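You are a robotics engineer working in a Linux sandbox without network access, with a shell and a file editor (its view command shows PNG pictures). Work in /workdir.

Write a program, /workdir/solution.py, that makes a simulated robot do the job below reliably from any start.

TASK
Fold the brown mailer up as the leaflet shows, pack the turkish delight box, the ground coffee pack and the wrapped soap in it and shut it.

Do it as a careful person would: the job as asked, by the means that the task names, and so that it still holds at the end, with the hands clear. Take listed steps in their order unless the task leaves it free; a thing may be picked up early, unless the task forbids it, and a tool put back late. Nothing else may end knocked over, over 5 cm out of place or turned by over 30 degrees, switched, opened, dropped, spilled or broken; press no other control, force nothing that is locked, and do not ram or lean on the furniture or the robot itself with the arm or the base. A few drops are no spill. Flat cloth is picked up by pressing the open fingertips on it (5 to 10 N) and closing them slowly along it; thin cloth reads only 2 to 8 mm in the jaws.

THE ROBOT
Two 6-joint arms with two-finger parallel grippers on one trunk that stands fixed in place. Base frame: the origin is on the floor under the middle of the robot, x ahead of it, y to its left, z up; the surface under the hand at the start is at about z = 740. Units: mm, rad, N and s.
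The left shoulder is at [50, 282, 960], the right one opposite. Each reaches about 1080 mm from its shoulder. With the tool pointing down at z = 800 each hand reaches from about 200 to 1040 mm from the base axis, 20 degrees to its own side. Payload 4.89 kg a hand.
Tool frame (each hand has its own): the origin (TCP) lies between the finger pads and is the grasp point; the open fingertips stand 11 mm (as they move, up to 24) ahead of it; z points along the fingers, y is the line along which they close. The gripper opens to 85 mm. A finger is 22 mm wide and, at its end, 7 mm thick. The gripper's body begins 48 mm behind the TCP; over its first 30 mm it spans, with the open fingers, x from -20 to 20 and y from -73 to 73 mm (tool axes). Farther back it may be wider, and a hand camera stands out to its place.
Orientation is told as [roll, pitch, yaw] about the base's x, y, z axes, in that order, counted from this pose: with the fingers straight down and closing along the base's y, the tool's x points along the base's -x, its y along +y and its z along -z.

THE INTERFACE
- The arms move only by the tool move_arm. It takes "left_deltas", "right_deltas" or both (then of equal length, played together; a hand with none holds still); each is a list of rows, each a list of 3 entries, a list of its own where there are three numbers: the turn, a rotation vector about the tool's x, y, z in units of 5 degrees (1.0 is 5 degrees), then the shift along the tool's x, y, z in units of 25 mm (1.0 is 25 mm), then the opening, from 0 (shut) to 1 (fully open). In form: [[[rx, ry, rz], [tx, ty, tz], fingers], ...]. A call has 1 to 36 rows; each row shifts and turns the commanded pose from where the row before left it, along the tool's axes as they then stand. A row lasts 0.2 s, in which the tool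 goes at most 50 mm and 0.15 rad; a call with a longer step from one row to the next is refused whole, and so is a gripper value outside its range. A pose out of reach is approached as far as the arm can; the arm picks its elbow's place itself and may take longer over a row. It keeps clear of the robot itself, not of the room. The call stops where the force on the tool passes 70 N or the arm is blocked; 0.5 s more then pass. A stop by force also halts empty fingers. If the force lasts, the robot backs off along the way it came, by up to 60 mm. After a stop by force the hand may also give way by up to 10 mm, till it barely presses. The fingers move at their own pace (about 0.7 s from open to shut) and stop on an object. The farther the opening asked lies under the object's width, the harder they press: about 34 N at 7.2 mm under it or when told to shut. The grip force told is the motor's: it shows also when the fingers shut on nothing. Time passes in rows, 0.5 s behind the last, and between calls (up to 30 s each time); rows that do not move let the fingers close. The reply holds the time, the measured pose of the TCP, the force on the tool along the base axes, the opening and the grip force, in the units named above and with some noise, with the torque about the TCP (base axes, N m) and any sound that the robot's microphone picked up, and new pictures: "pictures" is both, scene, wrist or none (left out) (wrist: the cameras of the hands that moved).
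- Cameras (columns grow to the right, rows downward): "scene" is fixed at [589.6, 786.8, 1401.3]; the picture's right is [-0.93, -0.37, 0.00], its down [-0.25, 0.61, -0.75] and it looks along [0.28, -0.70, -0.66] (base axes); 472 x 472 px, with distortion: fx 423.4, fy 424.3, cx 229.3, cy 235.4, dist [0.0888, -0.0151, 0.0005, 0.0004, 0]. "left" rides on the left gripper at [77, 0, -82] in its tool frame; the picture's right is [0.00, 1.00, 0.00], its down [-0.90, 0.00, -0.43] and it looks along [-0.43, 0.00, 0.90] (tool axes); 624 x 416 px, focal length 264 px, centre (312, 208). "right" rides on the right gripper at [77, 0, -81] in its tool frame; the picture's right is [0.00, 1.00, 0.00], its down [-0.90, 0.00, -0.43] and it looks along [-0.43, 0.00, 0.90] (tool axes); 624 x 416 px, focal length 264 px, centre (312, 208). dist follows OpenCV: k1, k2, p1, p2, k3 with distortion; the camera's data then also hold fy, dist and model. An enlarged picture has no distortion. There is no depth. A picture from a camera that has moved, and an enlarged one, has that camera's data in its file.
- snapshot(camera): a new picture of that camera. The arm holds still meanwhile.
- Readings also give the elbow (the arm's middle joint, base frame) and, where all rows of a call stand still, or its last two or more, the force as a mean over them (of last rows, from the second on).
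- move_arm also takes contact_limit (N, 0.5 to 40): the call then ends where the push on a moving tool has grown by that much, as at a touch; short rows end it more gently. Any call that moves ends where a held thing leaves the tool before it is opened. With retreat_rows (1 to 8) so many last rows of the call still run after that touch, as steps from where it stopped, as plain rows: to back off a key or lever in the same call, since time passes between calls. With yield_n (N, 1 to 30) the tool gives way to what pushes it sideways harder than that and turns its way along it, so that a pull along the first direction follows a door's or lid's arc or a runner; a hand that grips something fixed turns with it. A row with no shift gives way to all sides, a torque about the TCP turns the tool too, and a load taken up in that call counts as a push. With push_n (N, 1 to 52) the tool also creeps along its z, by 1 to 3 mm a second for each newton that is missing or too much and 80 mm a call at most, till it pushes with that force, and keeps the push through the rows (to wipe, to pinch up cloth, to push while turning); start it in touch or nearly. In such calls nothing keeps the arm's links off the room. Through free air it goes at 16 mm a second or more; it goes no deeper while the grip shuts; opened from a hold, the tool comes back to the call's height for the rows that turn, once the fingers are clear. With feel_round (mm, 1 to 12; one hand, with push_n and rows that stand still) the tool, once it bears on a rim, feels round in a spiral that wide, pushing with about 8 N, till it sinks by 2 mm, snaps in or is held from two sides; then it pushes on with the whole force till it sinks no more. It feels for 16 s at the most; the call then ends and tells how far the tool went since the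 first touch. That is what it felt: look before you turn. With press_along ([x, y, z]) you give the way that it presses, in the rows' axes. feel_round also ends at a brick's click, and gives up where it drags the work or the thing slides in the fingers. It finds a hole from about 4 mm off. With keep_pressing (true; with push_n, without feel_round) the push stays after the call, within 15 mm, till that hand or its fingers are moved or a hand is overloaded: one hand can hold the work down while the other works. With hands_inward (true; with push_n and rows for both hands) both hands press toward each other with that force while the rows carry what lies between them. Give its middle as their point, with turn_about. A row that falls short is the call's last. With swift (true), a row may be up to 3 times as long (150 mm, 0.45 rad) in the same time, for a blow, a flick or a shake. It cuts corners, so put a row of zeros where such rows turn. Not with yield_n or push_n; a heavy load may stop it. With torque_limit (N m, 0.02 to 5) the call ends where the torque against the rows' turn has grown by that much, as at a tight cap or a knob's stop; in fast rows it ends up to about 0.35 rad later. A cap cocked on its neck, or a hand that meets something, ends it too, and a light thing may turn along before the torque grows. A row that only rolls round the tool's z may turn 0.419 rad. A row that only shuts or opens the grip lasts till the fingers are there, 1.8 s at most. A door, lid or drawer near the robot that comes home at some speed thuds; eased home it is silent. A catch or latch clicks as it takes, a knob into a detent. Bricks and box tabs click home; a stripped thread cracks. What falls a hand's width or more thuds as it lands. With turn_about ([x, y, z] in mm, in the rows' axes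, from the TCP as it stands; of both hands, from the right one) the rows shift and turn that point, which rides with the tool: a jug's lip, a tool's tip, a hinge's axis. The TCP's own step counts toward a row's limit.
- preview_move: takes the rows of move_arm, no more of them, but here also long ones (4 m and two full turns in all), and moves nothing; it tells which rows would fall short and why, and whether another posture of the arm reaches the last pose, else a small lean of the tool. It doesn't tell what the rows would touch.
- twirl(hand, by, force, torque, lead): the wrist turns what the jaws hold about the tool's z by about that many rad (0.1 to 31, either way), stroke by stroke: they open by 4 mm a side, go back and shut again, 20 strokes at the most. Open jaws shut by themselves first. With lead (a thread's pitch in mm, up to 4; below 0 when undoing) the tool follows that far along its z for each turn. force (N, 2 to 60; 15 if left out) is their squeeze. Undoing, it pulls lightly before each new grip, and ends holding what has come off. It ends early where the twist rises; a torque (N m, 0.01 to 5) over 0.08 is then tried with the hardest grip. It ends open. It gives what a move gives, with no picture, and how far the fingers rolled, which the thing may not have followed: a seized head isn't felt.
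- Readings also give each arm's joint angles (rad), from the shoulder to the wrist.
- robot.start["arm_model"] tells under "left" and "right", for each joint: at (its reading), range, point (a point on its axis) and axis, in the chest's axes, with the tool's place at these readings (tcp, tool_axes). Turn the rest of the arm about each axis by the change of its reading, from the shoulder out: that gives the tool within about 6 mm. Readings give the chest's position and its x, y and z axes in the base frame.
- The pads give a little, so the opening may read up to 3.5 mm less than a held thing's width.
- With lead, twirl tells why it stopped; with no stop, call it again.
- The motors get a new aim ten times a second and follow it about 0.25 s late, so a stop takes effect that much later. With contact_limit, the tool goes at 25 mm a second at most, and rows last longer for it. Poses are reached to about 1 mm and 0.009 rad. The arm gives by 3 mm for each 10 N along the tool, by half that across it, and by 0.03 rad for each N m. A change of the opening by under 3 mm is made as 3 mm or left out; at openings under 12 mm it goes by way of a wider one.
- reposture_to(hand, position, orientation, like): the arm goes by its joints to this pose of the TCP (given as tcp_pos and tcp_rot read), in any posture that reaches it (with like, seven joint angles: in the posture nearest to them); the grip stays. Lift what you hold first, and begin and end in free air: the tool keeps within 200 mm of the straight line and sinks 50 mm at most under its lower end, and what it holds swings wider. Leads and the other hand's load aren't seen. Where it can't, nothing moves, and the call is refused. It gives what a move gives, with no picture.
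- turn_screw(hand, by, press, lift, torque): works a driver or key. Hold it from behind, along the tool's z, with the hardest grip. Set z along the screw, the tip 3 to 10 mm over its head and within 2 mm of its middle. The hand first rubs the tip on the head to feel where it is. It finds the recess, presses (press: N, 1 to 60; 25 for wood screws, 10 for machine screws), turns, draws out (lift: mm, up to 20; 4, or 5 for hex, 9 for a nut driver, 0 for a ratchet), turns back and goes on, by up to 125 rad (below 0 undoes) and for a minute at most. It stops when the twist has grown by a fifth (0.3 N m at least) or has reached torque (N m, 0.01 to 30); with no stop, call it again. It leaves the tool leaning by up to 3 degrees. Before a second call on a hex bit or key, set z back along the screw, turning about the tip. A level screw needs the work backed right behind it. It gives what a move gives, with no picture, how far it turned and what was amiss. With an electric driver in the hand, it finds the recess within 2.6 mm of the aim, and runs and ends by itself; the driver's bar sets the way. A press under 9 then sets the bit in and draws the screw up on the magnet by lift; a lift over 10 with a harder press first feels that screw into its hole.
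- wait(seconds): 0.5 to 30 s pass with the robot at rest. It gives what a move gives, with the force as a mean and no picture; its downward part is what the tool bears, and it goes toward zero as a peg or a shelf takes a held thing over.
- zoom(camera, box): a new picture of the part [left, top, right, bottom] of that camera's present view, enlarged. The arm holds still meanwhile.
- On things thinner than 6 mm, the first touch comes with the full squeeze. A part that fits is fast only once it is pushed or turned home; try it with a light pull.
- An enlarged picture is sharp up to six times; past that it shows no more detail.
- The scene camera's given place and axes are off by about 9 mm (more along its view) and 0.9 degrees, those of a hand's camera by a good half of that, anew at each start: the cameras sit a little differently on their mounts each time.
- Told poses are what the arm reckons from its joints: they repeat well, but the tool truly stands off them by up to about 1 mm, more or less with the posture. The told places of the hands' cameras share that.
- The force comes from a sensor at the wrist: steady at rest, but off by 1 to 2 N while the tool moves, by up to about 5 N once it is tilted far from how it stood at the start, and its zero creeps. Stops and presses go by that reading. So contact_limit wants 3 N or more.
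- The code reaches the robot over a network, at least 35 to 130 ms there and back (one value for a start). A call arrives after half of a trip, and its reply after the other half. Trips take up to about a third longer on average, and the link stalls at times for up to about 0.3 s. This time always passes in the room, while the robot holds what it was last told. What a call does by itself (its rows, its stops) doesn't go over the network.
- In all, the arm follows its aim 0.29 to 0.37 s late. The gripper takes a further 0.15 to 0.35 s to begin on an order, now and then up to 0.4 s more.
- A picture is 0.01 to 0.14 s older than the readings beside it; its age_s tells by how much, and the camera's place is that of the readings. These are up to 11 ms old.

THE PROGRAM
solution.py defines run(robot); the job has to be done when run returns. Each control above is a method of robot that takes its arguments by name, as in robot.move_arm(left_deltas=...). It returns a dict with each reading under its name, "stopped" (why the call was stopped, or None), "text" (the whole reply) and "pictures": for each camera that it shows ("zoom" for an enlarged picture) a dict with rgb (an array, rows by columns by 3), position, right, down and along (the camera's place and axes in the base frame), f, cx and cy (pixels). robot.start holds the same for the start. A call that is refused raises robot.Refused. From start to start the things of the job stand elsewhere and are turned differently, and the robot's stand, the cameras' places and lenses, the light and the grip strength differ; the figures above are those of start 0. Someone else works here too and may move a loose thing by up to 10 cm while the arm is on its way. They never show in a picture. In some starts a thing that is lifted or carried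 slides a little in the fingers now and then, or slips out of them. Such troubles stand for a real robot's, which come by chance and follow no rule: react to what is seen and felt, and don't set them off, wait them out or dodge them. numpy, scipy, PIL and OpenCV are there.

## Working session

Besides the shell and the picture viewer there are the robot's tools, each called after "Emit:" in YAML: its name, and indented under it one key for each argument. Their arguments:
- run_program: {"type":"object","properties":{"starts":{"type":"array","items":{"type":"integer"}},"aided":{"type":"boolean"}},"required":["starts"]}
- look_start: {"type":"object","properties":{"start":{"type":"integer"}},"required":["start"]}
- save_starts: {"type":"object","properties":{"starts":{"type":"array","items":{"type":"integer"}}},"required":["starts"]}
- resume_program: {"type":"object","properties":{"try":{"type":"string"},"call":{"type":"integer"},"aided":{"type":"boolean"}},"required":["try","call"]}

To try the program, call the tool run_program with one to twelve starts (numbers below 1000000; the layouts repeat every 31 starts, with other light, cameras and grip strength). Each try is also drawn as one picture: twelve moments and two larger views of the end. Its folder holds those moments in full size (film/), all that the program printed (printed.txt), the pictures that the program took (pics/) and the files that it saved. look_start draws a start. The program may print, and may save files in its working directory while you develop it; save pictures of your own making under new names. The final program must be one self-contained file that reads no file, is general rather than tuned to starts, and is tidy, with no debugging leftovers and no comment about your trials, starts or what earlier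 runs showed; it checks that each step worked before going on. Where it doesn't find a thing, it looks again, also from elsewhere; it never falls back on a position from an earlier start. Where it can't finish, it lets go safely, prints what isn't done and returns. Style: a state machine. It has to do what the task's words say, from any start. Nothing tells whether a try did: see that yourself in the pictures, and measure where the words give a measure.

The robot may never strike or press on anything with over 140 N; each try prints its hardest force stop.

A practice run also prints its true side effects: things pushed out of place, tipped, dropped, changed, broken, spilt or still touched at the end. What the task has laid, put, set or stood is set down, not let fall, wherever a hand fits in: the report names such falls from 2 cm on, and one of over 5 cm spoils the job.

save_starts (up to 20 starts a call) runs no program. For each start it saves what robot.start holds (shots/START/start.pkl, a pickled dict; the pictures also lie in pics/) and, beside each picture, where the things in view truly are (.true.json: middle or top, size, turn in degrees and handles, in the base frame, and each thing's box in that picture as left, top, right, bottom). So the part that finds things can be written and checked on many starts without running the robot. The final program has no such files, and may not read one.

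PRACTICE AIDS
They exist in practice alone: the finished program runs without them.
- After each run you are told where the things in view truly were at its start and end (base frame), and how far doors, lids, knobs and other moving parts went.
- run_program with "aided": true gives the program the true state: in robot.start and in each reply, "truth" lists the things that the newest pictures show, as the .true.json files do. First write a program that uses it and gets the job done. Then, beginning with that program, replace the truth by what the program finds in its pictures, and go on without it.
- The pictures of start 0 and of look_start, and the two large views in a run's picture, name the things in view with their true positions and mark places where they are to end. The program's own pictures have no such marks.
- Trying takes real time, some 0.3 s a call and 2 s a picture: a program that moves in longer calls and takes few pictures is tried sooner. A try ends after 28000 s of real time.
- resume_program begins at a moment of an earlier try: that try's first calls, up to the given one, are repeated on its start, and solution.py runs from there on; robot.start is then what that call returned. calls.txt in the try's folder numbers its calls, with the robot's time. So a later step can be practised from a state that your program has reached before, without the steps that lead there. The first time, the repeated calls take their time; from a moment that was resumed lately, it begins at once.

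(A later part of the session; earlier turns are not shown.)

Emit:
run_program:
  starts: [1,2,3,4,6,10,15,20]
  aided: true

```text
start 1: the program crashed; ended at 167 s after 133 calls; force stops 0; side effects: parcel front is still touched; picture: runs/021_start1/film.png
truly, at the start (base frame, mm): brown mailer middle [710.0, 271.0, 741.0], turned -76.0 degrees; turkish delight box middle [710.0, -70.0, 755.0], turned -90.0 degrees; brown mailer inside top [714.0, 272.0, 743.0], turned -76.0 degrees; ground coffee pack middle [775.0, -165.0, 754.0], turned -90.0 degrees; wrapped soap middle [835.0, -65.0, 754.0], turned -90.0 degrees; brown mailer left front ear middle [591.0, 367.0, 741.0], turned to -0.0 degrees (shut 90.0, open 0.0); brown mailer front wall middle [620.0, 248.0, 741.0], turned to 0.0 degrees (shut 90.0, open 0.0); brown mailer left outer wall middle [678.0, 397.0, 741.0], turned to 0.0 degrees (shut 90.0, open 0.0); brown mailer left wall top middle [669.0, 431.0, 741.0], turned to 0.0 degrees (shut 90.0, open 0.0); brown mailer left inner wall middle [660.0, 464.0, 741.0], turned to 0.0 degrees (shut 90.0, open 0.0); brown mailer right front ear middle [652.0, 130.0, 741.0], turned to -0.0 degrees (shut 90.0, open 0.0); brown mailer left back ear middle [768.0, 413.0, 741.0], turned to 0.0 degrees (shut 90.0, open 0.0); brown mailer back wall middle [800.0, 294.0, 741.0], turned to -0.0 degrees (shut 90.0, open 0.0); brown mailer right outer wall middle [743.0, 145.0, 741.0], turned to 0.0 degrees (shut 90.0, open 0.0); brown mailer right wall top middle [751.0, 111.0, 741.0], turned to 0.0 degrees (shut 90.0, open 0.0); cream goods tray middle [770.0, -115.0, 747.0], turned -90.0 degrees
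truly, at the end (base frame, mm): brown mailer middle [647.0, 264.0, 742.0], turned -88.0 degrees; turkish delight box middle [710.0, -70.0, 755.0], turned -90.0 degrees; brown mailer inside top [651.0, 264.0, 743.0], turned -88.0 degrees; ground coffee pack middle [775.0, -165.0, 754.0], turned -90.0 degrees; wrapped soap middle [835.0, -65.0, 754.0], turned -90.0 degrees; brown mailer front wall middle [585.0, 263.0, 773.0], turned to 89.8 degrees (shut 90.0, open 0.0); brown mailer right front ear middle [572.0, 145.0, 772.0], turned to -36.7 degrees (shut 90.0, open 0.0); brown mailer right outer wall middle [651.0, 134.0, 742.0], turned to 0.0 degrees (shut 90.0, open 0.0); brown mailer tuck flap middle [707.0, 266.0, 952.0], turned to 0.0 degrees (shut 90.0, open 0.0); brown mailer right wall top middle [652.0, 100.0, 742.0], turned to 0.0 degrees (shut 90.0, open 0.0); brown mailer back wall middle [709.0, 266.0, 773.0], turned to 89.6 degrees (shut 90.0, open 0.0); brown mailer right back ear middle [728.0, 149.0, 772.0], turned to -36.0 degrees (shut 90.0, open 0.0); brown mailer left lid wing middle [704.0, 376.0, 865.0], turned to 1.3 degrees (shut 90.0, open 0.0); brown mailer right lid wing middle [711.0, 156.0, 865.0], turned to 0.1 degrees (shut 90.0, open 0.0); brown mailer lid middle [708.0, 266.0, 864.0], turned to 1.3 degrees (shut 90.0, open 0.0); brown mailer right inner wall middle [653.0, 65.0, 742.0], turned to -0.0 degrees (shut 90.0, open 0.0)
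truly, parts that move: brown mailer left front ear turns from 90 (shut) to 0 (open) degrees: -0 at the start, -75.8 to -0 on the way, -36.7 at the end; brown mailer front wall turns from 90 (shut) to 0 (open) degrees: 0 at the start, -0.4 to 162.1 on the way, 89.8 at the end; brown mailer left outer wall turns from 90 (shut) to 0 (open) degrees: 0 at the start, -0.5 to 0.4 on the way, 0 at the end; brown mailer left wall top turns from 90 (shut) to 0 (open) degrees: 0 at the start, -0.8 to 0 on the way, -0.3 at the end; brown mailer left inner wall turns from 90 (shut) to 0 (open) degrees: 0 at the start, 0 to 1 on the way, 0.3 at the end; brown mailer right front ear turns from 90 (shut) to 0 (open) degrees: -0 at the start, -75.8 to 0.4 on the way, -36.7 at the end; brown mailer left back ear turns from 90 (shut) to 0 (open) degrees: 0 at the start, -75.5 to 0.5 on the way, -36.1 at the end; brown mailer back wall turns from 90 (shut) to 0 (open) degrees: -0 at the start, -0 to 161.9 on the way, 89.6 at the end
Traceback (most recent call last):
  File "solution.py", line 1214, in run
    job.run()
    ~~~~~~~^^
  File "solution.py", line 804, in run
    state, failures = getattr(self, state.name.lower())(), 0
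                      ~~~~~~~~~~~~~~~~~~~~~~~~~~~~~~~~~^^
  File "solution.py", line 1206, in f
    try: return fn()
                ~~^^
  File "solution.py", line 1013, in fold_ears
    self.hold_box(-side, self.folding_spot())
    ~~~~~~~~~~~~~^^^^^^^^^^^^^^^^^^^^^^^^^^^^
  File "solution.py", line 897, in hold_box
    self.hold(side, "front wall", wall_grip(side), 50)
    ~~~~~~~~~^^^^^^^^^^^^^^^^^^^^^^^^^^^^^^^^^^^^^^^^^
  File "solution.py", line 872, in hold
    self.look(-side)
    ~~~~~~~~~^^^^^^^
  File "solution.py", line 833, in look
    sighting = self.sight(self.view(side, self.box, way), dict(unsure))
  File "solution.py", line 824, in sight
    sighting = find_mailer(view, self.box, self.folds, unsure, reach, turn)
  File "solution.py", line 1182, in find_mailer
    log(msg, 'err', vec(*s.frame) - f, *[f"{SHORT(TNAME[k])}={s.folds[k]:.0f}/{an[k]:.0f}" for k in an], 'WRONG' * bad)
                                                                                                         ~~~~~~~~^~~~~
TypeError: can't multiply sequence by non-int of type 'numpy.bool'

start 2: the program ran to its end; ended at 343 s after 248 calls; force stops 0; side effects: none; picture: runs/021_start2/film.png
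truly, at the start (base frame, mm): brown mailer middle [784.0, 305.0, 741.0], turned -75.0 degrees; turkish delight box middle [808.0, -17.0, 755.0], turned -92.0 degrees; brown mailer inside top [788.0, 306.0, 743.0], turned -75.0 degrees; ground coffee pack middle [869.0, -115.0, 754.0], turned -92.0 degrees; wrapped soap middle [933.0, -18.0, 754.0], turned -93.0 degrees; brown mailer left front ear middle [664.0, 400.0, 741.0], turned to -0.0 degrees (shut 90.0, open 0.0); brown mailer front wall middle [694.0, 281.0, 741.0], turned to 0.0 degrees (shut 90.0, open 0.0); brown mailer left outer wall middle [751.0, 430.0, 741.0], turned to 0.0 degrees (shut 90.0, open 0.0); brown mailer left wall top middle [743.0, 464.0, 741.0], turned to 0.0 degrees (shut 90.0, open 0.0); brown mailer left inner wall middle [734.0, 497.0, 741.0], turned to 0.0 degrees (shut 90.0, open 0.0); brown mailer right front ear middle [726.0, 163.0, 741.0], turned to -0.0 degrees (shut 90.0, open 0.0); brown mailer left back ear middle [842.0, 446.0, 741.0], turned to 0.0 degrees (shut 90.0, open 0.0); cream goods tray middle [866.0, -65.0, 747.0], turned -92.0 degrees; brown mailer right outer wall middle [816.0, 179.0, 741.0], turned to 0.0 degrees (shut 90.0, open 0.0); brown mailer back wall middle [874.0, 328.0, 741.0], turned to -0.0 degrees (shut 90.0, open 0.0); brown mailer right wall top middle [825.0, 145.0, 741.0], turned to 0.0 degrees (shut 90.0, open 0.0)
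truly, at the end (base frame, mm): brown mailer middle [740.0, 319.0, 741.0], turned -91.0 degrees; turkish delight box middle [808.0, -17.0, 755.0], turned -92.0 degrees; brown mailer inside top [744.0, 319.0, 743.0], turned -91.0 degrees; ground coffee pack middle [869.0, -115.0, 754.0], turned -92.0 degrees; wrapped soap middle [933.0, -18.0, 754.0], turned -93.0 degrees; brown mailer right inner wall middle [738.0, 196.0, 808.0], turned to 60.5 degrees (shut 90.0, open 0.0); brown mailer right wall top middle [737.0, 172.0, 786.0], turned to 40.9 degrees (shut 90.0, open 0.0); brown mailer right lid wing middle [805.0, 207.0, 865.0], turned to 0.1 degrees (shut 90.0, open 0.0); brown mailer left lid wing middle [809.0, 428.0, 865.0], turned to 1.1 degrees (shut 90.0, open 0.0); brown mailer left front ear middle [708.0, 416.0, 772.0], turned to 86.1 degrees (shut 90.0, open 0.0); brown mailer right front ear middle [704.0, 223.0, 772.0], turned to 87.4 degrees (shut 90.0, open 0.0); brown mailer right outer wall middle [738.0, 197.0, 762.0], turned to 40.8 degrees (shut 90.0, open 0.0); brown mailer left inner wall middle [743.0, 518.0, 743.0], turned to 0.3 degrees (shut 90.0, open 0.0); brown mailer left wall top middle [743.0, 484.0, 742.0], turned to 0.4 degrees (shut 90.0, open 0.0); brown mailer left outer wall middle [742.0, 449.0, 742.0], turned to 0.5 degrees (shut 90.0, open 0.0); brown mailer right back ear middle [774.0, 220.0, 773.0], turned to 82.7 degrees (shut 90.0, open 0.0)
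truly, parts that move: brown mailer left front ear turns from 90 (shut) to 0 (open) degrees: -0 at the start, -74.8 to 164.9 on the way, 86.1 at the end; brown mailer front wall turns from 90 (shut) to 0 (open) degrees: 0 at the start, -0.4 to 161.8 on the way, 90.2 at the end; brown mailer left outer wall turns from 90 (shut) to 0 (open) degrees: 0 at the start, -0.4 to 13.8 on the way, 0.5 at the end; brown mailer left wall top turns from 90 (shut) to 0 (open) degrees: 0 at the start, -0.8 to 0.4 on the way, 0.4 at the end; brown mailer left inner wall turns from 90 (shut) to 0 (open) degrees: 0 at the start, 0 to 0.9 on the way, 0.3 at the end; brown mailer right front ear turns from 90 (shut) to 0 (open) degrees: -0 at the start, -74.8 to 165.9 on the way, 87.4 at the end; brown mailer left back ear turns from 90 (shut) to 0 (open) degrees: 0 at the start, -76.5 to 158.4 on the way, 82.6 at the end; brown mailer right outer wall turns from 90 (shut) to 0 (open) degrees: 0 at the start, -0.9 to 90.4 on the way, 40.8 at the end
Trouble in rolling the side walls over the ears: the crease ('outer', -1) stands at only 40 degrees
Trouble in rolling the side walls over the ears: the right inner wall does not lie against the outer one
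Not done: rolling the side walls over the ears; packing the goods; creasing the tuck flap; shutting the lid

start 3: the program crashed; ended at 487 s after 400 calls; force stops 0; side effects: none; picture: runs/021_start3/film.png
truly, at the start (base frame, mm): brown mailer middle [802.0, 314.0, 741.0], turned -97.0 degrees; turkish delight box middle [810.0, -20.0, 755.0], turned -90.0 degrees; brown mailer inside top [805.0, 314.0, 743.0], turned -97.0 degrees; ground coffee pack middle [875.0, -115.0, 754.0], turned -90.0 degrees; wrapped soap middle [935.0, -15.0, 754.0], turned -90.0 degrees; brown mailer front wall middle [710.0, 326.0, 741.0], turned to 0.0 degrees (shut 90.0, open 0.0); brown mailer left front ear middle [726.0, 447.0, 741.0], turned to -0.0 degrees (shut 90.0, open 0.0); brown mailer right front ear middle [695.0, 205.0, 741.0], turned to -0.0 degrees (shut 90.0, open 0.0); brown mailer right inner wall middle [776.0, 117.0, 741.0], turned to 0.0 degrees (shut 90.0, open 0.0); cream goods tray middle [870.0, -65.0, 747.0], turned -90.0 degrees; brown mailer right wall top middle [781.0, 151.0, 741.0], turned to 0.0 degrees (shut 90.0, open 0.0); brown mailer left outer wall middle [818.0, 443.0, 741.0], turned to 0.0 degrees (shut 90.0, open 0.0); brown mailer right outer wall middle [785.0, 185.0, 741.0], turned to 0.0 degrees (shut 90.0, open 0.0)
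truly, at the end (base frame, mm): brown mailer middle [747.0, 242.0, 741.0], turned -93.0 degrees; brown mailer tuck flap middle [676.0, 246.0, 851.0], turned to 49.6 degrees (shut 90.0, open 0.0); brown mailer lid middle [754.0, 241.0, 833.0], turned to 60.4 degrees (shut 90.0, open 0.0); brown mailer left lid wing middle [748.0, 329.0, 813.0], turned to 88.3 degrees (shut 90.0, open 0.0); brown mailer right lid wing middle [737.0, 154.0, 813.0], turned to 88.3 degrees (shut 90.0, open 0.0); brown mailer left wall top middle [753.0, 337.0, 805.0], turned to 90.0 degrees (shut 90.0, open 0.0); brown mailer right wall top middle [741.0, 147.0, 805.0], turned to 80.9 degrees (shut 90.0, open 0.0); brown mailer left outer wall middle [753.0, 340.0, 773.0], turned to 89.6 degrees (shut 90.0, open 0.0); brown mailer left inner wall middle [752.0, 333.0, 773.0], turned to 89.3 degrees (shut 90.0, open 0.0); brown mailer right inner wall middle [741.0, 150.0, 775.0], turned to 98.3 degrees (shut 90.0, open 0.0); brown mailer right outer wall middle [741.0, 143.0, 773.0], turned to 89.6 degrees (shut 90.0, open 0.0); brown mailer front wall middle [685.0, 245.0, 773.0], turned to 90.2 degrees (shut 90.0, open 0.0); brown mailer back wall middle [807.0, 238.0, 773.0], turned to 91.2 degrees (shut 90.0, open 0.0); cream goods tray middle [870.0, -65.0, 747.0], turned -90.0 degrees
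truly, parts that move: brown mailer front wall turns from 90 (shut) to 0 (open) degrees: 0 at the start, -0.5 to 161.8 on the way, 90.2 at the end; brown mailer left front ear turns from 90 (shut) to 0 (open) degrees: -0 at the start, -74.6 to 163.8 on the way, 89.5 at the end; brown mailer right front ear turns from 90 (shut) to 0 (open) degrees: -0 at the start, -74.6 to 167.9 on the way, 89.6 at the end; brown mailer right inner wall turns from 90 (shut) to 0 (open) degrees: 0 at the start, 0 to 109.8 on the way, 98.3 at the end; brown mailer right wall top turns from 90 (shut) to 0 (open) degrees: 0 at the start, -0.1 to 90.7 on the way, 80.9 at the end; brown mailer left outer wall turns from 90 (shut) to 0 (open) degrees: 0 at the start, -0.6 to 90.2 on the way, 89.6 at the end; brown mailer right outer wall turns from 90 (shut) to 0 (open) degrees: 0 at the start, -0.4 to 90.4 on the way, 89.6 at the end; brown mailer right back ear turns from 90 (shut) to 0 (open) degrees: 0 at the start, -76.7 to 155 on the way, 89.5 at the end
Trouble in shutting the lid: the crease lid stands at only 64 degrees
Traceback (most recent call last):
  File "solution.py", line 1214, in run
    job.run()
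    ~~~~~~~^^
  File "solution.py", line 804, in run
    state, failures = getattr(self, state.name.lower())(), 0
                      ~~~~~~~~~~~~~~~~~~~~~~~~~~~~~~~~~^^
  File "solution.py", line 1206, in f
    try: return fn()
                ~~^^
  File "solution.py", line 1095, in shut
    self.hold_wing(RIGHT)
    ~~~~~~~~~~~~~~^^^^^^^
  File "solution.py", line 908, in hold_wing
    self.look(side, {"lid": (-14, 30), ("wing", side): (-10, 60)})
    ~~~~~~~~~^^^^^^^^^^^^^^^^^^^^^^^^^^^^^^^^^^^^^^^^^^^^^^^^^^^^^
  File "solution.py", line 833, in look
    sighting = self.sight(self.view(side, self.box, way), dict(unsure))
  File "solution.py", line 824, in sight
    sighting = find_mailer(view, self.box, self.folds, unsure, reach, turn)
  File "solution.py", line 1182, in find_mailer
    log(msg, 'err', vec(*s.frame) - f, *[f"{SHORT(TNAME[k])}={s.folds[k]:.0f}/{an[k]:.0f}" for k in an], 'WRONG' * bad)
                                                                                                         ~~~~~~~~^~~~~
TypeError: can't multiply sequence by non-int of type 'numpy.bool'

start 4: the program crashed; ended at 262 s after 218 calls; force stops 0; side effects: parcel front is still touched; picture: runs/021_start4/film.png
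truly, at the start (base frame, mm): brown mailer middle [754.0, 233.0, 741.0], turned -102.0 degrees; turkish delight box middle [762.0, -201.0, 755.0], turned 3.0 degrees; brown mailer inside top [758.0, 233.0, 743.0], turned -102.0 degrees; ground coffee pack middle [854.0, -132.0, 754.0], turned 3.0 degrees; wrapped soap middle [751.0, -77.0, 754.0], turned 3.0 degrees; brown mailer front wall middle [663.0, 253.0, 741.0], turned to 0.0 degrees (shut 90.0, open 0.0); cream goods tray middle [804.0, -139.0, 747.0], turned 3.0 degrees; brown mailer right front ear middle [639.0, 133.0, 741.0], turned to -0.0 degrees (shut 90.0, open 0.0); brown mailer left front ear middle [690.0, 372.0, 741.0], turned to -0.0 degrees (shut 90.0, open 0.0); brown mailer right inner wall middle [712.0, 39.0, 741.0], turned to 0.0 degrees (shut 90.0, open 0.0); brown mailer right wall top middle [719.0, 72.0, 741.0], turned to 0.0 degrees (shut 90.0, open 0.0); brown mailer right outer wall middle [727.0, 106.0, 741.0], turned to 0.0 degrees (shut 90.0, open 0.0); brown mailer left outer wall middle [781.0, 361.0, 741.0], turned to 0.0 degrees (shut 90.0, open 0.0); brown mailer left wall top middle [788.0, 395.0, 741.0], turned to 0.0 degrees (shut 90.0, open 0.0); brown mailer left inner wall middle [795.0, 428.0, 741.0], turned to 0.0 degrees (shut 90.0, open 0.0); brown mailer back wall middle [845.0, 214.0, 741.0], turned to -0.0 degrees (shut 90.0, open 0.0)
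truly, at the end (base frame, mm): brown mailer middle [648.0, 250.0, 742.0], turned -93.0 degrees; turkish delight box middle [762.0, -201.0, 755.0], turned 3.0 degrees; brown mailer inside top [652.0, 250.0, 743.0], turned -93.0 degrees; ground coffee pack middle [854.0, -132.0, 754.0], turned 3.0 degrees; wrapped soap middle [751.0, -77.0, 754.0], turned 3.0 degrees; brown mailer front wall middle [586.0, 253.0, 773.0], turned to 90.2 degrees (shut 90.0, open 0.0); brown mailer left front ear middle [618.0, 349.0, 772.0], turned to 85.0 degrees (shut 90.0, open 0.0); brown mailer left outer wall middle [654.0, 380.0, 742.0], turned to 0.5 degrees (shut 90.0, open 0.0); brown mailer left back ear middle [690.0, 347.0, 775.0], turned to 82.2 degrees (shut 90.0, open 0.0); brown mailer left wall top middle [655.0, 415.0, 742.0], turned to 0.3 degrees (shut 90.0, open 0.0); brown mailer back wall middle [713.0, 247.0, 773.0], turned to 83.4 degrees (shut 90.0, open 0.0); brown mailer tuck flap middle [733.0, 246.0, 951.0], turned to 0.0 degrees (shut 90.0, open 0.0); brown mailer right front ear middle [609.0, 155.0, 772.0], turned to 87.1 degrees (shut 90.0, open 0.0); brown mailer lid middle [723.0, 246.0, 864.0], turned to 0.1 degrees (shut 90.0, open 0.0); brown mailer right lid wing middle [718.0, 136.0, 865.0], turned to 0.3 degrees (shut 90.0, open 0.0); brown mailer left inner wall middle [657.0, 449.0, 743.0], turned to 0.4 degrees (shut 90.0, open 0.0)
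truly, parts that move: brown mailer front wall turns from 90 (shut) to 0 (open) degrees: 0 at the start, -0.4 to 162.3 on the way, 90.2 at the end; brown mailer right front ear turns from 90 (shut) to 0 (open) degrees: -0 at the start, -76.5 to 162.2 on the way, 87.1 at the end; brown mailer left front ear turns from 90 (shut) to 0 (open) degrees: -0 at the start, -76.5 to 164.3 on the way, 85 at the end; brown mailer right inner wall turns from 90 (shut) to 0 (open) degrees: 0 at the start, 0 to 110.4 on the way, 60.3 at the end; brown mailer right wall top turns from 90 (shut) to 0 (open) degrees: 0 at the start, 0 to 70.9 on the way, 38.1 at the end; brown mailer right outer wall turns from 90 (shut) to 0 (open) degrees: 0 at the start, -0.5 to 90.4 on the way, 50.4 at the end; brown mailer left outer wall turns from 90 (shut) to 0 (open) degrees: 0 at the start, -2.3 to 13.4 on the way, 0.5 at the end; brown mailer left wall top turns from 90 (shut) to 0 (open) degrees: 0 at the start, -0.8 to 1.1 on the way, 0.3 at the end
Trouble in rolling the side walls over the ears: the crease ('outer', -1) stands at only 50 degrees
Traceback (most recent call last):
  File "solution.py", line 1214, in run
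    job.run()
    ~~~~~~~^^
  File "solution.py", line 804, in run
    state, failures = getattr(self, state.name.lower())(), 0
                      ~~~~~~~~~~~~~~~~~~~~~~~~~~~~~~~~~^^
  File "solution.py", line 1206, in f
    try: return fn()
                ~~^^
  File "solution.py", line 1025, in roll_sides
    self.hold_box(-side, self.folding_spot())
    ~~~~~~~~~~~~~^^^^^^^^^^^^^^^^^^^^^^^^^^^^
  File "solution.py", line 897, in hold_box
    self.hold(side, "front wall", wall_grip(side), 50)
    ~~~~~~~~~^^^^^^^^^^^^^^^^^^^^^^^^^^^^^^^^^^^^^^^^^
  File "solution.py", line 872, in hold
    self.look(-side)
    ~~~~~~~~~^^^^^^^
  File "solution.py", line 833, in look
    sighting = self.sight(self.view(side, self.box, way), dict(unsure))
  File "solution.py", line 824, in sight
    sighting = find_mailer(view, self.box, self.folds, unsure, reach, turn)
  File "solution.py", line 1182, in find_mailer
    log(msg, 'err', vec(*s.frame) - f, *[f"{SHORT(TNAME[k])}={s.folds[k]:.0f}/{an[k]:.0f}" for k in an], 'WRONG' * bad)
                                                                                                         ~~~~~~~~^~~~~
TypeError: can't multiply sequence by non-int of type 'numpy.bool'

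start 6: the program ran to its end; ended at 187 s after 173 calls; force stops 0; side effects: none; picture: runs/021_start6/film.png
truly, at the start (base frame, mm): brown mailer middle [751.0, 210.0, 741.0], turned -51.0 degrees; turkish delight box middle [772.0, -256.0, 755.0], turned 88.0 degrees; brown mailer inside top [754.0, 213.0, 743.0], turned -51.0 degrees; ground coffee pack middle [711.0, -159.0, 754.0], turned 88.0 degrees; wrapped soap middle [647.0, -256.0, 754.0], turned 88.0 degrees; brown mailer left outer wall middle [668.0, 311.0, 741.0], turned to 0.0 degrees (shut 90.0, open 0.0); brown mailer left wall top middle [646.0, 338.0, 741.0], turned to 0.0 degrees (shut 90.0, open 0.0); brown mailer left front ear middle [602.0, 247.0, 741.0], turned to -0.0 degrees (shut 90.0, open 0.0); cream goods tray middle [714.0, -209.0, 747.0], turned 88.0 degrees; brown mailer left inner wall middle [625.0, 364.0, 741.0], turned to 0.0 degrees (shut 90.0, open 0.0); brown mailer left back ear middle [744.0, 363.0, 741.0], turned to 0.0 degrees (shut 90.0, open 0.0); brown mailer front wall middle [679.0, 151.0, 741.0], turned to 0.0 degrees (shut 90.0, open 0.0); brown mailer back wall middle [823.0, 269.0, 741.0], turned to -0.0 degrees (shut 90.0, open 0.0); brown mailer left lid wing middle [824.0, 413.0, 741.0], turned to 0.0 degrees (shut 90.0, open 0.0); brown mailer lid middle [893.0, 327.0, 741.0], turned to 0.0 degrees (shut 90.0, open 0.0); brown mailer right outer wall middle [833.0, 109.0, 741.0], turned to 0.0 degrees (shut 90.0, open 0.0)
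truly, at the end (base frame, mm): brown mailer middle [631.0, 234.0, 741.0], turned -75.0 degrees; turkish delight box middle [772.0, -256.0, 755.0], turned 88.0 degrees; brown mailer inside top [635.0, 235.0, 743.0], turned -75.0 degrees; ground coffee pack middle [711.0, -159.0, 754.0], turned 88.0 degrees; wrapped soap middle [647.0, -256.0, 754.0], turned 88.0 degrees; brown mailer left inner wall middle [580.0, 426.0, 742.0], turned to 0.0 degrees (shut 90.0, open 0.0); brown mailer left wall top middle [589.0, 393.0, 742.0], turned to 0.0 degrees (shut 90.0, open 0.0); brown mailer right front ear middle [575.0, 92.0, 742.0], turned to 0.3 degrees (shut 90.0, open 0.0); brown mailer left outer wall middle [598.0, 359.0, 742.0], turned to 0.0 degrees (shut 90.0, open 0.0); brown mailer right inner wall middle [683.0, 42.0, 742.0], turned to -0.0 degrees (shut 90.0, open 0.0); brown mailer right wall top middle [674.0, 75.0, 742.0], turned to 0.0 degrees (shut 90.0, open 0.0); brown mailer right outer wall middle [665.0, 108.0, 742.0], turned to 0.0 degrees (shut 90.0, open 0.0); brown mailer left back ear middle [688.0, 376.0, 742.0], turned to 0.2 degrees (shut 90.0, open 0.0); brown mailer left front ear middle [511.0, 328.0, 742.0], turned to 0.2 degrees (shut 90.0, open 0.0); brown mailer front wall middle [542.0, 210.0, 742.0], turned to 0.3 degrees (shut 90.0, open 0.0); brown mailer right back ear middle [752.0, 139.0, 742.0], turned to 0.4 degrees (shut 90.0, open 0.0)
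truly, parts that move: brown mailer left outer wall turns from 90 (shut) to 0 (open) degrees: 0 at the start, 0 to 0.1 on the way, 0 at the end; brown mailer left wall top turns from 90 (shut) to 0 (open) degrees: 0 at the start, 0 to 0 on the way, 0 at the end; brown mailer left front ear turns from 90 (shut) to 0 (open) degrees: -0 at the start, -0 to 0.2 on the way, 0.2 at the end; brown mailer left inner wall turns from 90 (shut) to 0 (open) degrees: 0 at the start, 0 to 0 on the way, 0 at the end; brown mailer left back ear turns from 90 (shut) to 0 (open) degrees: 0 at the start, 0 to 0.3 on the way, 0.2 at the end; brown mailer front wall turns from 90 (shut) to 0 (open) degrees: 0 at the start, 0 to 0.3 on the way, 0.3 at the end; brown mailer back wall turns from 90 (shut) to 0 (open) degrees: -0 at the start, -0 to -0 on the way, 0 at the end; brown mailer left lid wing turns from 90 (shut) to 0 (open) degrees: 0 at the start, 0 to 0.3 on the way, 0.2 at the end
Trouble in creasing the back wall: the blank does not follow the fingers
Trouble in creasing the back wall: the blank does not follow the fingers
Not done: creasing the back wall; standing the back wall up; standing the front wall up; folding the ears in; rolling the side walls over the ears; packing the goods; creasing the tuck flap; shutting the lid

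start 10: the program ran to its end; ended at 159 s after 137 calls; force stops 0; side effects: none; picture: runs/021_start10/film.png
truly, at the start (base frame, mm): brown mailer middle [760.0, 156.0, 741.0], turned -61.0 degrees; turkish delight box middle [731.0, -278.0, 755.0], turned -7.0 degrees; brown mailer inside top [764.0, 158.0, 743.0], turned -61.0 degrees; ground coffee pack middle [832.0, -224.0, 754.0], turned -7.0 degrees; wrapped soap middle [740.0, -153.0, 754.0], turned -7.0 degrees; brown mailer left front ear middle [620.0, 218.0, 741.0], turned to -0.0 degrees (shut 90.0, open 0.0); brown mailer front wall middle [680.0, 111.0, 741.0], turned to 0.0 degrees (shut 90.0, open 0.0); brown mailer left outer wall middle [697.0, 270.0, 741.0], turned to 0.0 degrees (shut 90.0, open 0.0); brown mailer left wall top middle [680.0, 300.0, 741.0], turned to 0.0 degrees (shut 90.0, open 0.0); brown mailer left inner wall middle [663.0, 330.0, 741.0], turned to 0.0 degrees (shut 90.0, open 0.0); brown mailer right front ear middle [740.0, 5.0, 741.0], turned to -0.0 degrees (shut 90.0, open 0.0); cream goods tray middle [782.0, -224.0, 747.0], turned -7.0 degrees; brown mailer left back ear middle [780.0, 308.0, 741.0], turned to 0.0 degrees (shut 90.0, open 0.0); brown mailer back wall middle [842.0, 202.0, 741.0], turned to -0.0 degrees (shut 90.0, open 0.0); brown mailer right outer wall middle [824.0, 43.0, 741.0], turned to 0.0 degrees (shut 90.0, open 0.0); brown mailer right wall top middle [841.0, 12.0, 741.0], turned to 0.0 degrees (shut 90.0, open 0.0)
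truly, at the end (base frame, mm): brown mailer middle [683.0, 237.0, 741.0], turned -81.0 degrees; turkish delight box middle [731.0, -278.0, 755.0], turned -7.0 degrees; brown mailer inside top [687.0, 237.0, 743.0], turned -81.0 degrees; ground coffee pack middle [832.0, -224.0, 754.0], turned -7.0 degrees; wrapped soap middle [740.0, -153.0, 754.0], turned -7.0 degrees; brown mailer left inner wall middle [652.0, 433.0, 742.0], turned to 0.0 degrees (shut 90.0, open 0.0); brown mailer left wall top middle [657.0, 399.0, 742.0], turned to 0.0 degrees (shut 90.0, open 0.0); brown mailer left outer wall middle [663.0, 365.0, 742.0], turned to 0.0 degrees (shut 90.0, open 0.0); brown mailer right front ear middle [612.0, 101.0, 742.0], turned to 0.0 degrees (shut 90.0, open 0.0); brown mailer right inner wall middle [715.0, 40.0, 742.0], turned to -0.0 degrees (shut 90.0, open 0.0); brown mailer right wall top middle [709.0, 74.0, 742.0], turned to 0.0 degrees (shut 90.0, open 0.0); brown mailer right outer wall middle [704.0, 108.0, 742.0], turned to 0.0 degrees (shut 90.0, open 0.0); brown mailer left front ear middle [573.0, 343.0, 742.0], turned to 0.3 degrees (shut 90.0, open 0.0); brown mailer left back ear middle [754.0, 372.0, 742.0], turned to 0.3 degrees (shut 90.0, open 0.0); brown mailer right back ear middle [793.0, 130.0, 742.0], turned to 0.2 degrees (shut 90.0, open 0.0); brown mailer front wall middle [592.0, 222.0, 742.0], turned to 0.2 degrees (shut 90.0, open 0.0)
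truly, parts that move: brown mailer left front ear turns from 90 (shut) to 0 (open) degrees: -0 at the start, -0 to 0.3 on the way, 0.3 at the end; brown mailer front wall turns from 90 (shut) to 0 (open) degrees: 0 at the start, 0 to 0.2 on the way, 0.2 at the end; brown mailer left outer wall turns from 90 (shut) to 0 (open) degrees: 0 at the start, 0 to 0.1 on the way, 0 at the end; brown mailer left wall top turns from 90 (shut) to 0 (open) degrees: 0 at the start, 0 to 0 on the way, 0 at the end; brown mailer left inner wall turns from 90 (shut) to 0 (open) degrees: 0 at the start, 0 to 0 on the way, 0 at the end; brown mailer right front ear turns from 90 (shut) to 0 (open) degrees: -0 at the start, -0 to -0 on the way, 0 at the end; brown mailer left back ear turns from 90 (shut) to 0 (open) degrees: 0 at the start, 0 to 0.3 on the way, 0.3 at the end; brown mailer back wall turns from 90 (shut) to 0 (open) degrees: -0 at the start, -0 to -0 on the way, 0 at the end
Trouble in creasing the back wall: the blank does not follow the fingers
Trouble in creasing the back wall: the blank does not follow the fingers
Not done: creasing the back wall; standing the back wall up; standing the front wall up; folding the ears in; rolling the side walls over the ears; packing the goods; creasing the tuck flap; shutting the lid

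start 15: the program ran to its end; ended at 152 s after 137 calls; force stops 0; side effects: none; picture: runs/021_start15/film.png
truly, at the start (base frame, mm): brown mailer middle [751.0, 225.0, 741.0], turned -54.0 degrees; turkish delight box middle [710.0, -120.0, 755.0], turned -90.0 degrees; brown mailer inside top [754.0, 228.0, 743.0], turned -54.0 degrees; ground coffee pack middle [775.0, -215.0, 754.0], turned -90.0 degrees; wrapped soap middle [835.0, -115.0, 754.0], turned -90.0 degrees; brown mailer left front ear middle [605.0, 271.0, 741.0], turned to -0.0 degrees (shut 90.0, open 0.0); brown mailer left wall top middle [655.0, 359.0, 741.0], turned to 0.0 degrees (shut 90.0, open 0.0); brown mailer left inner wall middle [635.0, 387.0, 741.0], turned to 0.0 degrees (shut 90.0, open 0.0); brown mailer left outer wall middle [675.0, 331.0, 741.0], turned to 0.0 degrees (shut 90.0, open 0.0); brown mailer front wall middle [676.0, 171.0, 741.0], turned to 0.0 degrees (shut 90.0, open 0.0); cream goods tray middle [770.0, -165.0, 747.0], turned -90.0 degrees; brown mailer left back ear middle [754.0, 378.0, 741.0], turned to 0.0 degrees (shut 90.0, open 0.0); brown mailer back wall middle [827.0, 280.0, 741.0], turned to -0.0 degrees (shut 90.0, open 0.0); brown mailer right front ear middle [748.0, 73.0, 741.0], turned to -0.0 degrees (shut 90.0, open 0.0)
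truly, at the end (base frame, mm): brown mailer middle [635.0, 238.0, 741.0], turned -80.0 degrees; turkish delight box middle [710.0, -120.0, 755.0], turned -90.0 degrees; brown mailer inside top [638.0, 239.0, 743.0], turned -80.0 degrees; ground coffee pack middle [775.0, -215.0, 754.0], turned -90.0 degrees; wrapped soap middle [835.0, -115.0, 754.0], turned -90.0 degrees; brown mailer left inner wall middle [600.0, 434.0, 742.0], turned to 0.0 degrees (shut 90.0, open 0.0); brown mailer left wall top middle [606.0, 401.0, 742.0], turned to -0.0 degrees (shut 90.0, open 0.0); brown mailer right inner wall middle [669.0, 42.0, 742.0], turned to -0.0 degrees (shut 90.0, open 0.0); brown mailer left outer wall middle [612.0, 366.0, 742.0], turned to 0.1 degrees (shut 90.0, open 0.0); brown mailer right front ear middle [565.0, 102.0, 742.0], turned to 0.3 degrees (shut 90.0, open 0.0); brown mailer right wall top middle [663.0, 76.0, 742.0], turned to 0.0 degrees (shut 90.0, open 0.0); brown mailer right outer wall middle [657.0, 110.0, 742.0], turned to 0.0 degrees (shut 90.0, open 0.0); brown mailer left front ear middle [523.0, 343.0, 742.0], turned to 0.4 degrees (shut 90.0, open 0.0); brown mailer left back ear middle [704.0, 375.0, 742.0], turned to 0.4 degrees (shut 90.0, open 0.0); brown mailer right back ear middle [746.0, 133.0, 742.0], turned to 0.4 degrees (shut 90.0, open 0.0); brown mailer front wall middle [543.0, 222.0, 742.0], turned to 0.2 degrees (shut 90.0, open 0.0)
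truly, parts that move: brown mailer left front ear turns from 90 (shut) to 0 (open) degrees: -0 at the start, -0 to 0.4 on the way, 0.4 at the end; brown mailer left wall top turns from 90 (shut) to 0 (open) degrees: 0 at the start, 0 to 0 on the way, -0 at the end; brown mailer left inner wall turns from 90 (shut) to 0 (open) degrees: 0 at the start, 0 to 0 on the way, 0 at the end; brown mailer left outer wall turns from 90 (shut) to 0 (open) degrees: 0 at the start, 0 to 0.1 on the way, 0.1 at the end; brown mailer front wall turns from 90 (shut) to 0 (open) degrees: 0 at the start, 0 to 0.3 on the way, 0.2 at the end; brown mailer left back ear turns from 90 (shut) to 0 (open) degrees: 0 at the start, 0 to 0.4 on the way, 0.4 at the end; brown mailer back wall turns from 90 (shut) to 0 (open) degrees: -0 at the start, -0 to -0 on the way, 0 at the end; brown mailer right front ear turns from 90 (shut) to 0 (open) degrees: -0 at the start, -0 to 0.3 on the way, 0.3 at the end
Trouble in creasing the back wall: the blank does not follow the fingers
Trouble in creasing the back wall: the blank does not follow the fingers
Not done: creasing the back wall; standing the back wall up; standing the front wall up; folding the ears in; rolling the side walls over the ears; packing the goods; creasing the tuck flap; shutting the lid

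start 20: the program ran to its end; ended at 491 s after 409 calls; force stops 0; side effects: none; picture: runs/021_start20/film.png
truly, at the start (base frame, mm): brown mailer middle [757.0, 173.0, 741.0], turned -76.0 degrees; turkish delight box middle [718.0, -198.0, 755.0], turned -82.0 degrees; brown mailer inside top [761.0, 174.0, 743.0], turned -76.0 degrees; ground coffee pack middle [796.0, -283.0, 754.0], turned -82.0 degrees; wrapped soap middle [842.0, -176.0, 754.0], turned -82.0 degrees; cream goods tray middle [784.0, -234.0, 747.0], turned -82.0 degrees; brown mailer left front ear middle [638.0, 269.0, 741.0], turned to -0.0 degrees (shut 90.0, open 0.0); brown mailer front wall middle [667.0, 150.0, 741.0], turned to 0.0 degrees (shut 90.0, open 0.0); brown mailer left outer wall middle [725.0, 299.0, 741.0], turned to 0.0 degrees (shut 90.0, open 0.0); brown mailer left wall top middle [716.0, 333.0, 741.0], turned to 0.0 degrees (shut 90.0, open 0.0); brown mailer left inner wall middle [707.0, 366.0, 741.0], turned to 0.0 degrees (shut 90.0, open 0.0); brown mailer right front ear middle [698.0, 32.0, 741.0], turned to -0.0 degrees (shut 90.0, open 0.0); brown mailer right inner wall middle [806.0, -20.0, 741.0], turned to 0.0 degrees (shut 90.0, open 0.0); brown mailer right wall top middle [798.0, 13.0, 741.0], turned to 0.0 degrees (shut 90.0, open 0.0)
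truly, at the end (base frame, mm): brown mailer right wall top middle [695.0, 38.0, 805.0], turned to 80.8 degrees (shut 90.0, open 0.0); brown mailer left wall top middle [696.0, 229.0, 804.0], turned to 93.3 degrees (shut 90.0, open 0.0); brown mailer right outer wall middle [695.0, 35.0, 773.0], turned to 89.6 degrees (shut 90.0, open 0.0); brown mailer left outer wall middle [696.0, 232.0, 773.0], turned to 89.6 degrees (shut 90.0, open 0.0); brown mailer right lid wing middle [695.0, 46.0, 779.0], turned to 89.0 degrees (shut 90.0, open 0.0); brown mailer left lid wing middle [696.0, 221.0, 779.0], turned to 89.0 degrees (shut 90.0, open 0.0); brown mailer right inner wall middle [695.0, 42.0, 775.0], turned to 98.5 degrees (shut 90.0, open 0.0); brown mailer left inner wall middle [696.0, 225.0, 773.0], turned to 86.1 degrees (shut 90.0, open 0.0); brown mailer lid middle [696.0, 134.0, 803.0], turned to 90.4 degrees (shut 90.0, open 0.0); brown mailer tuck flap middle [637.0, 134.0, 773.0], turned to 89.2 degrees (shut 90.0, open 0.0); brown mailer front wall middle [634.0, 134.0, 773.0], turned to 89.1 degrees (shut 90.0, open 0.0); brown mailer back wall middle [756.0, 133.0, 773.0], turned to 91.2 degrees (shut 90.0, open 0.0); cream goods tray middle [784.0, -234.0, 747.0], turned -82.0 degrees
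truly, parts that move: brown mailer left front ear turns from 90 (shut) to 0 (open) degrees: -0 at the start, -73.5 to 165.2 on the way, 89.5 at the end; brown mailer front wall turns from 90 (shut) to 0 (open) degrees: 0 at the start, -0.3 to 161.6 on the way, 89.1 at the end; brown mailer left outer wall turns from 90 (shut) to 0 (open) degrees: 0 at the start, -0.5 to 90.4 on the way, 89.6 at the end; brown mailer left wall top turns from 90 (shut) to 0 (open) degrees: 0 at the start, -0.9 to 99.5 on the way, 93.3 at the end; brown mailer left inner wall turns from 90 (shut) to 0 (open) degrees: 0 at the start, 0 to 109.7 on the way, 86.1 at the end; brown mailer right front ear turns from 90 (shut) to 0 (open) degrees: -0 at the start, -73.5 to 163.3 on the way, 89.6 at the end; brown mailer right inner wall turns from 90 (shut) to 0 (open) degrees: 0 at the start, -0.1 to 109.2 on the way, 98.5 at the end; brown mailer right wall top turns from 90 (shut) to 0 (open) degrees: 0 at the start, -0.1 to 88.8 on the way, 80.8 at the end
The mailer is folded, packed and shut.
```

```bash
cd /workdir; head -70 runs/021_start6/log.txt | cut -c1-200; for s in 1 2 3 4 6 10 15 20; do echo "--- $s"; grep -E "CAL|TABLE|TRAY" runs/021_start$s/log.txt; done
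```

```text
== survey at call 0 t0
#1 t1 survey r:[ 560.  -300.   259.9] e[ 0.  -0.  -0.1] F[ 0.1  0.5 -0.1] w85.1
#2 t2 survey l:[630.4 259.6 280.4] e[ 0.4 -0.4  0.4] F[0.  0.3 0.5] w85.1
  SEE #3 left (753.4,207.2,39.3) score 0.194 4.7s err [ 2.4 -2.8 -0.1] 
#5 t10 survey l:[750.9 148.3 194.9] e[ 0.1 -0.9 -0.1] F[-0.3  0.4  1.2] w85.1
#8 t12 survey l:[715.9 236.6 224.9] e[ 0.5 -0.6 -0.1] F[ 0.  -0.2  1. ] w85.1
#11 t15 survey l:[757. 309. 275.] e[ 0.1 -0.1 -0. ] F[-0.4  0.3  0.4] w85.1
#14 t18 survey l:[673.6 446.3 236. ] e[ 0.2 -0.9  1. ] F[-0.5  0.8  1.5] w85.1
#15 t21 survey r:[703.4  77.9 234.4] e[-0.1  0.7 -0.6] F[ 0.3 -0.4  0.1] w85.1
#18 t23 survey r:[763.5  57.5 215.1] e[0.1 0.3 0.1] F[-0.3 -0.3 -0.1] w85.1
  CAL [ 3.6 -3.9 -1.6  0.5 -0.8 -1.3] (749.9,210.8,39.3) 0.154 1.1s err [-1.1  0.8 -0.2]
  CAL [-0.6 -2.4  2.  -2.4 -2.6 -3.9] (750.2,210.6,39.3) 0.153 1.0s err [-0.8  0.6 -0.2]
  TABLE (578.7,0.0,-0.3)
#21 t28 survey r:[-252.  -273.4  249.9] e[ 0.3  0.  -0.1] F[-0.   0.4 -0.1] w85.1
  TRAY (725.3,-202.1,-2.3) ([714.0, -209.0, 747.0], 88.0)
== raise_back at call 23 t0
#24 t30 hold_blank r:[-337.5  -66.6  205. ] e[ 0.6 -0.3 -0. ] F[ 0.2 -0.4  0.3] w85.1
       (751,210,39.0) t0 
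#26 t32 look l:[-38.4  69.6 224.8] e[-0.4 -0.4 -0.2] F[0.  0.4 0.7] w85.1
  SEE #27 left (749.4,210.7,39.3) score 0.192 0.2s err [-1.6  0.7 -0.1] 
#29 t35 drag l:[15.4 -0.8  4.8] e[ 0.4 -0.8  6.8] F[-2.3  2.8 15.6] w85.7
       (751,210,39.4) t0 
#31 t39 drag l:[-67.7  93.5  58.3] e[-0.  -0.1  0.3] F[-0.3  0.5  0.1] w85.1
       (657,216,24.0) t0 
#33 t41 look l:[-37.9  69.8 225.7] e[ 0.1 -0.2  0.7] F[-0.4 -0.1  0.2] w85.1
  SEE #34 left (667.1,219.1,3.4) score 0.016 0.3s err [ 10.1   3.1 -20.6] WRONG
  SEE #34 left (656.4,217.3,24.0) score 0.186 2.1s err [-0.6  1.3 -0. ] 
#36 t45 look l:[-37.9  69.9 225.4] e[ 0.1 -0.1  0.4] F[-0.   0.9  0.8] w85.1
  SEE #37 left (656.5,217.0,24.0) score 0.191 0.2s err [-0.5  1.   0. ] 
#39 t48 drag l:[15.  -1.   4.3] e[-0.  -1.   6.3] F[-2.5  2.1 14.6] w85.7
       (657,216,24.0) t0 
#41 t50 drag l:[ 5.1 22.5 57.9] e[ 0.4 -0.4 -0.1] F[-0.1  0.  -0.3] w85.1
       (640,225,19.0) t0 
#43 t52 look l:[-37.9  69.7 225.1] e[ 0.1 -0.3  0.1] F[-0.4  0.3  0.5] w85.1
  SEE #44 left (639.1,226.6,18.9) score 0.184 0.3s err [-0.9  1.6 -0.1] 
#46 t54 look l:[-37.9  70.2 225.4] e[0.1 0.2 0.4] F[0.1 0.6 0.9] w85.1
  SEE #47 left (638.8,226.2,19.0) score 0.198 0.2s err [-1.2  1.2  0. ] 
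#49 t57 drag l:[15.3 -0.5  4.5] e[ 0.3 -0.5  6.5] F[-2.5  1.5 15.3] w85.7
       (640,225,19.0) t0 
#51 t60 drag l:[18.8  7.1 57.9] e[ 0.3  0.3 -0.1] F[-0.2  0.5 -0.3] w85.1
       (637,228,18.2) t0 
#53 t62 look l:[-37.8  69.9 224.8] e[ 0.2 -0.1 -0.2] F[-0.5  0.2 -0.2] w85.1
  SEE #54 left (628.2,232.8,2.8) score 0.023 0.3s err [ -8.8   4.8 -15.2] WRONG
  SEE #54 left (636.1,229.1,18.0) score 0.181 2.4s err [-0.9  1.1  0. ] 
#56 t66 look l:[-38.   69.9 224.8] e[ 0.  -0.1 -0.2] F[0.  0.4 0.8] w85.1
  SEE #57 left (636.0,228.5,18.0) score 0.192 0.2s err [-1.   0.5 -0.1] 
#59 t69 drag l:[15.1  0.1  4.7] e[0.1 0.1 6.7] F[-2.8  0.9 16.8] w85.7
       (637,228,18.1) t0 
#61 t71 drag l:[20.7  4.  57.7] e[ 0.2  0.4 -0.3] F[-0.1  0.6 -0.2] w85.1
       (635,229,17.5) t0 
#63 t73 look l:[-37.5  69.8 224.8] e[ 0.5 -0.2 -0.2] F[-0.2  0.3  0.1] w85.1
  SEE #64 left (628.5,232.9,2.8) score 0.026 0.3s err [ -6.5   3.9 -15.2] WRONG
  SEE #64 left (634.8,230.5,17.5) score 0.181 2.3s err [-0.2  1.5 -0.5] 
#66 t78 look l:[-37.9  70.2 224.6] e[ 0.1  0.2 -0.4] F[-0.2  0.5  0.7] w85.1
  SEE #67 left (634.6,230.2,17.5) score 0.194 0.2s err [-0.4  1.2  0. ] 
#69 t80 drag l:[15.4 -0.5  4.4] e[ 0.4 -0.5  6.4] F[-3.8  2.2 17. ] w85.7
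       (635,229,17.5) t0 
#71 t83 drag l:[21.5  1.7 57.7] e[-0.1  0.2 -0.3] F[-0.3  0.1 -0.2] w85.1
       (634,230,17.4) t0 
#73 t85 look l:[-38.   70.3 224.7] e[-0.   0.3 -0.3] F[-0.7 -0.   0.3] w85.1
  SEE #74 left (628.0,232.7,2.8) score 0.026 0.2s err [ -6.    2.7 -14.2] WRONG
  SEE #74 left (633.9,231.0,17.2) score 0.179 2.2s err [-0.1  1.   0.2] 
#76 t89 look l:[-37.7  70.1 224.4] e[ 0.3  0.1 -0.6] F[0.4 0.4 0.7] w85.1
  SEE #77 left (633.5,230.9,17.3) score 0.195 0.2s err [-0.5  0.9 -0.1] 
#79 t92 drag l:[15.2  0.2  4.8] e[0.2 0.2 6.8] F[-3.8  1.6 17.4] w85.7
       (634,230,17.4) t0 
#81 t94 drag l:[22.3  1.1 57.8] e[-0.1  0.7 -0.2] F[-0.5 -0.   0. ] w85.1
       (634,231,17.1) t0 
#83 t96 look l:[-38.2  70.2 224.9] e[-0.2  0.2 -0.1] F[-0.5  0.6  0.8] w85.1
  SEE #84 left (628.2,232.9,2.7) score 0.025 0.3s err [ -5.8   1.9 -14.3] WRONG
--- 1
  CAL [-0.6  2.7  4.5  1.7  0.5  4.4] (711.0,270.9,14.9) 0.134 1.0s err [ 1.  -0.1  0.5]
  CAL [  4.2   1.5   6.1   2.2 -18.8   4.4] (710.8,270.9,14.9) 0.134 1.5s err [ 0.8 -0.1  0.5]
  TABLE (580.4,0.0,0.1)
  TRAY (770.5,-109.8,0.1) ([770.0, -115.0, 747.0], -90.0)
--- 2
  CAL [-1.9  3.3  0.9  0.3  0.   1.3] (783.7,304.2,14.6) 0.167 0.9s err [-0.3 -0.8 -0.1]
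  CAL [-2.3 -1.1 -4.6  0.8 -0.4 -1.1] (783.6,304.1,14.5) 0.167 1.0s err [-0.4 -0.9 -0.1]
  TABLE (677.4,0.0,-0.1)
  TRAY (867.5,-59.8,-2.5) ([866.0, -65.0, 747.0], -92.0)
--- 3
  CAL [ 1.4 -5.5  6.5  2.6  2.1  2.7] (801.3,315.3,-7.5) 0.155 0.8s err [-0.7  1.3 -0.2]
  CAL [ 2.6  3.3  1.1  4.3 12.2 -2.1] (801.3,315.1,-7.5) 0.155 1.7s err [-0.7  1.1 -0.2]
  TABLE (670.7,0.0,-1.2)
  TRAY (871.6,-58.2,-1.2) ([870.0, -65.0, 747.0], -90.0)
--- 4
  CAL [-3.6 -3.7  3.4  6.3  3.8  4.5] (755.3,233.2,-11.4) 0.140 1.2s err [1.3 0.2 0.6]
  CAL [ -2.    1.1   8.9  -2.3 -12.    3.6] (755.2,233.1,-11.4) 0.140 2.1s err [1.2 0.1 0.6]
  TABLE (579.5,0.0,-1.9)
  TRAY (806.8,-134.4,2.8) ([804.0, -139.0, 747.0], 3.0)
--- 6
  CAL [ 3.6 -3.9 -1.6  0.5 -0.8 -1.3] (749.9,210.8,39.3) 0.154 1.1s err [-1.1  0.8 -0.2]
  CAL [-0.6 -2.4  2.  -2.4 -2.6 -3.9] (750.2,210.6,39.3) 0.153 1.0s err [-0.8  0.6 -0.2]
  TABLE (578.7,0.0,-0.3)
  TRAY (725.3,-202.1,-2.3) ([714.0, -209.0, 747.0], 88.0)
--- 10
  CAL [ 1.7  3.3 -3.4 -2.7  1.7  4.3] (760.8,155.1,29.3) 0.168 1.1s err [ 0.8 -0.9 -0.1]
  CAL [ 2.4 11.  -1.4  3.4  1.5  5. ] (760.6,155.2,29.3) 0.168 1.4s err [ 0.6 -0.8 -0.1]
  TABLE (628.6,0.0,-0.4)
  TRAY (785.9,-219.6,-6.8) ([782.0, -224.0, 747.0], -7.0)
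--- 15
  CAL [ 1.4  0.8  7.1  6.6 -4.8 -2.5] (751.6,224.3,36.1) 0.149 0.9s err [ 0.6 -0.7  0.5]
  CAL [-2.9  3.6 -8.1 -5.4 -3.1 13.6] (751.6,224.3,36.1) 0.149 1.1s err [ 0.6 -0.7  0.5]
  TABLE (585.3,0.0,0.7)
  TRAY (771.2,-161.8,0.7) ([770.0, -165.0, 747.0], -90.0)
--- 20
  CAL [ 0.2  4.5 -0.5 -0.2  2.   3.5] (757.1,171.3,15.0) 0.157 0.9s err [ 0.1 -1.7  0.5]
  CAL [-1.5  3.7 -6.9 -3.3 -9.9 16.1] (757.1,171.4,15.0) 0.157 1.2s err [ 0.1 -1.6  0.5]
  TABLE (631.0,0.0,0.4)
  TRAY (785.2,-229.4,8.3) ([784.0, -234.0, 747.0], -82.0)
```

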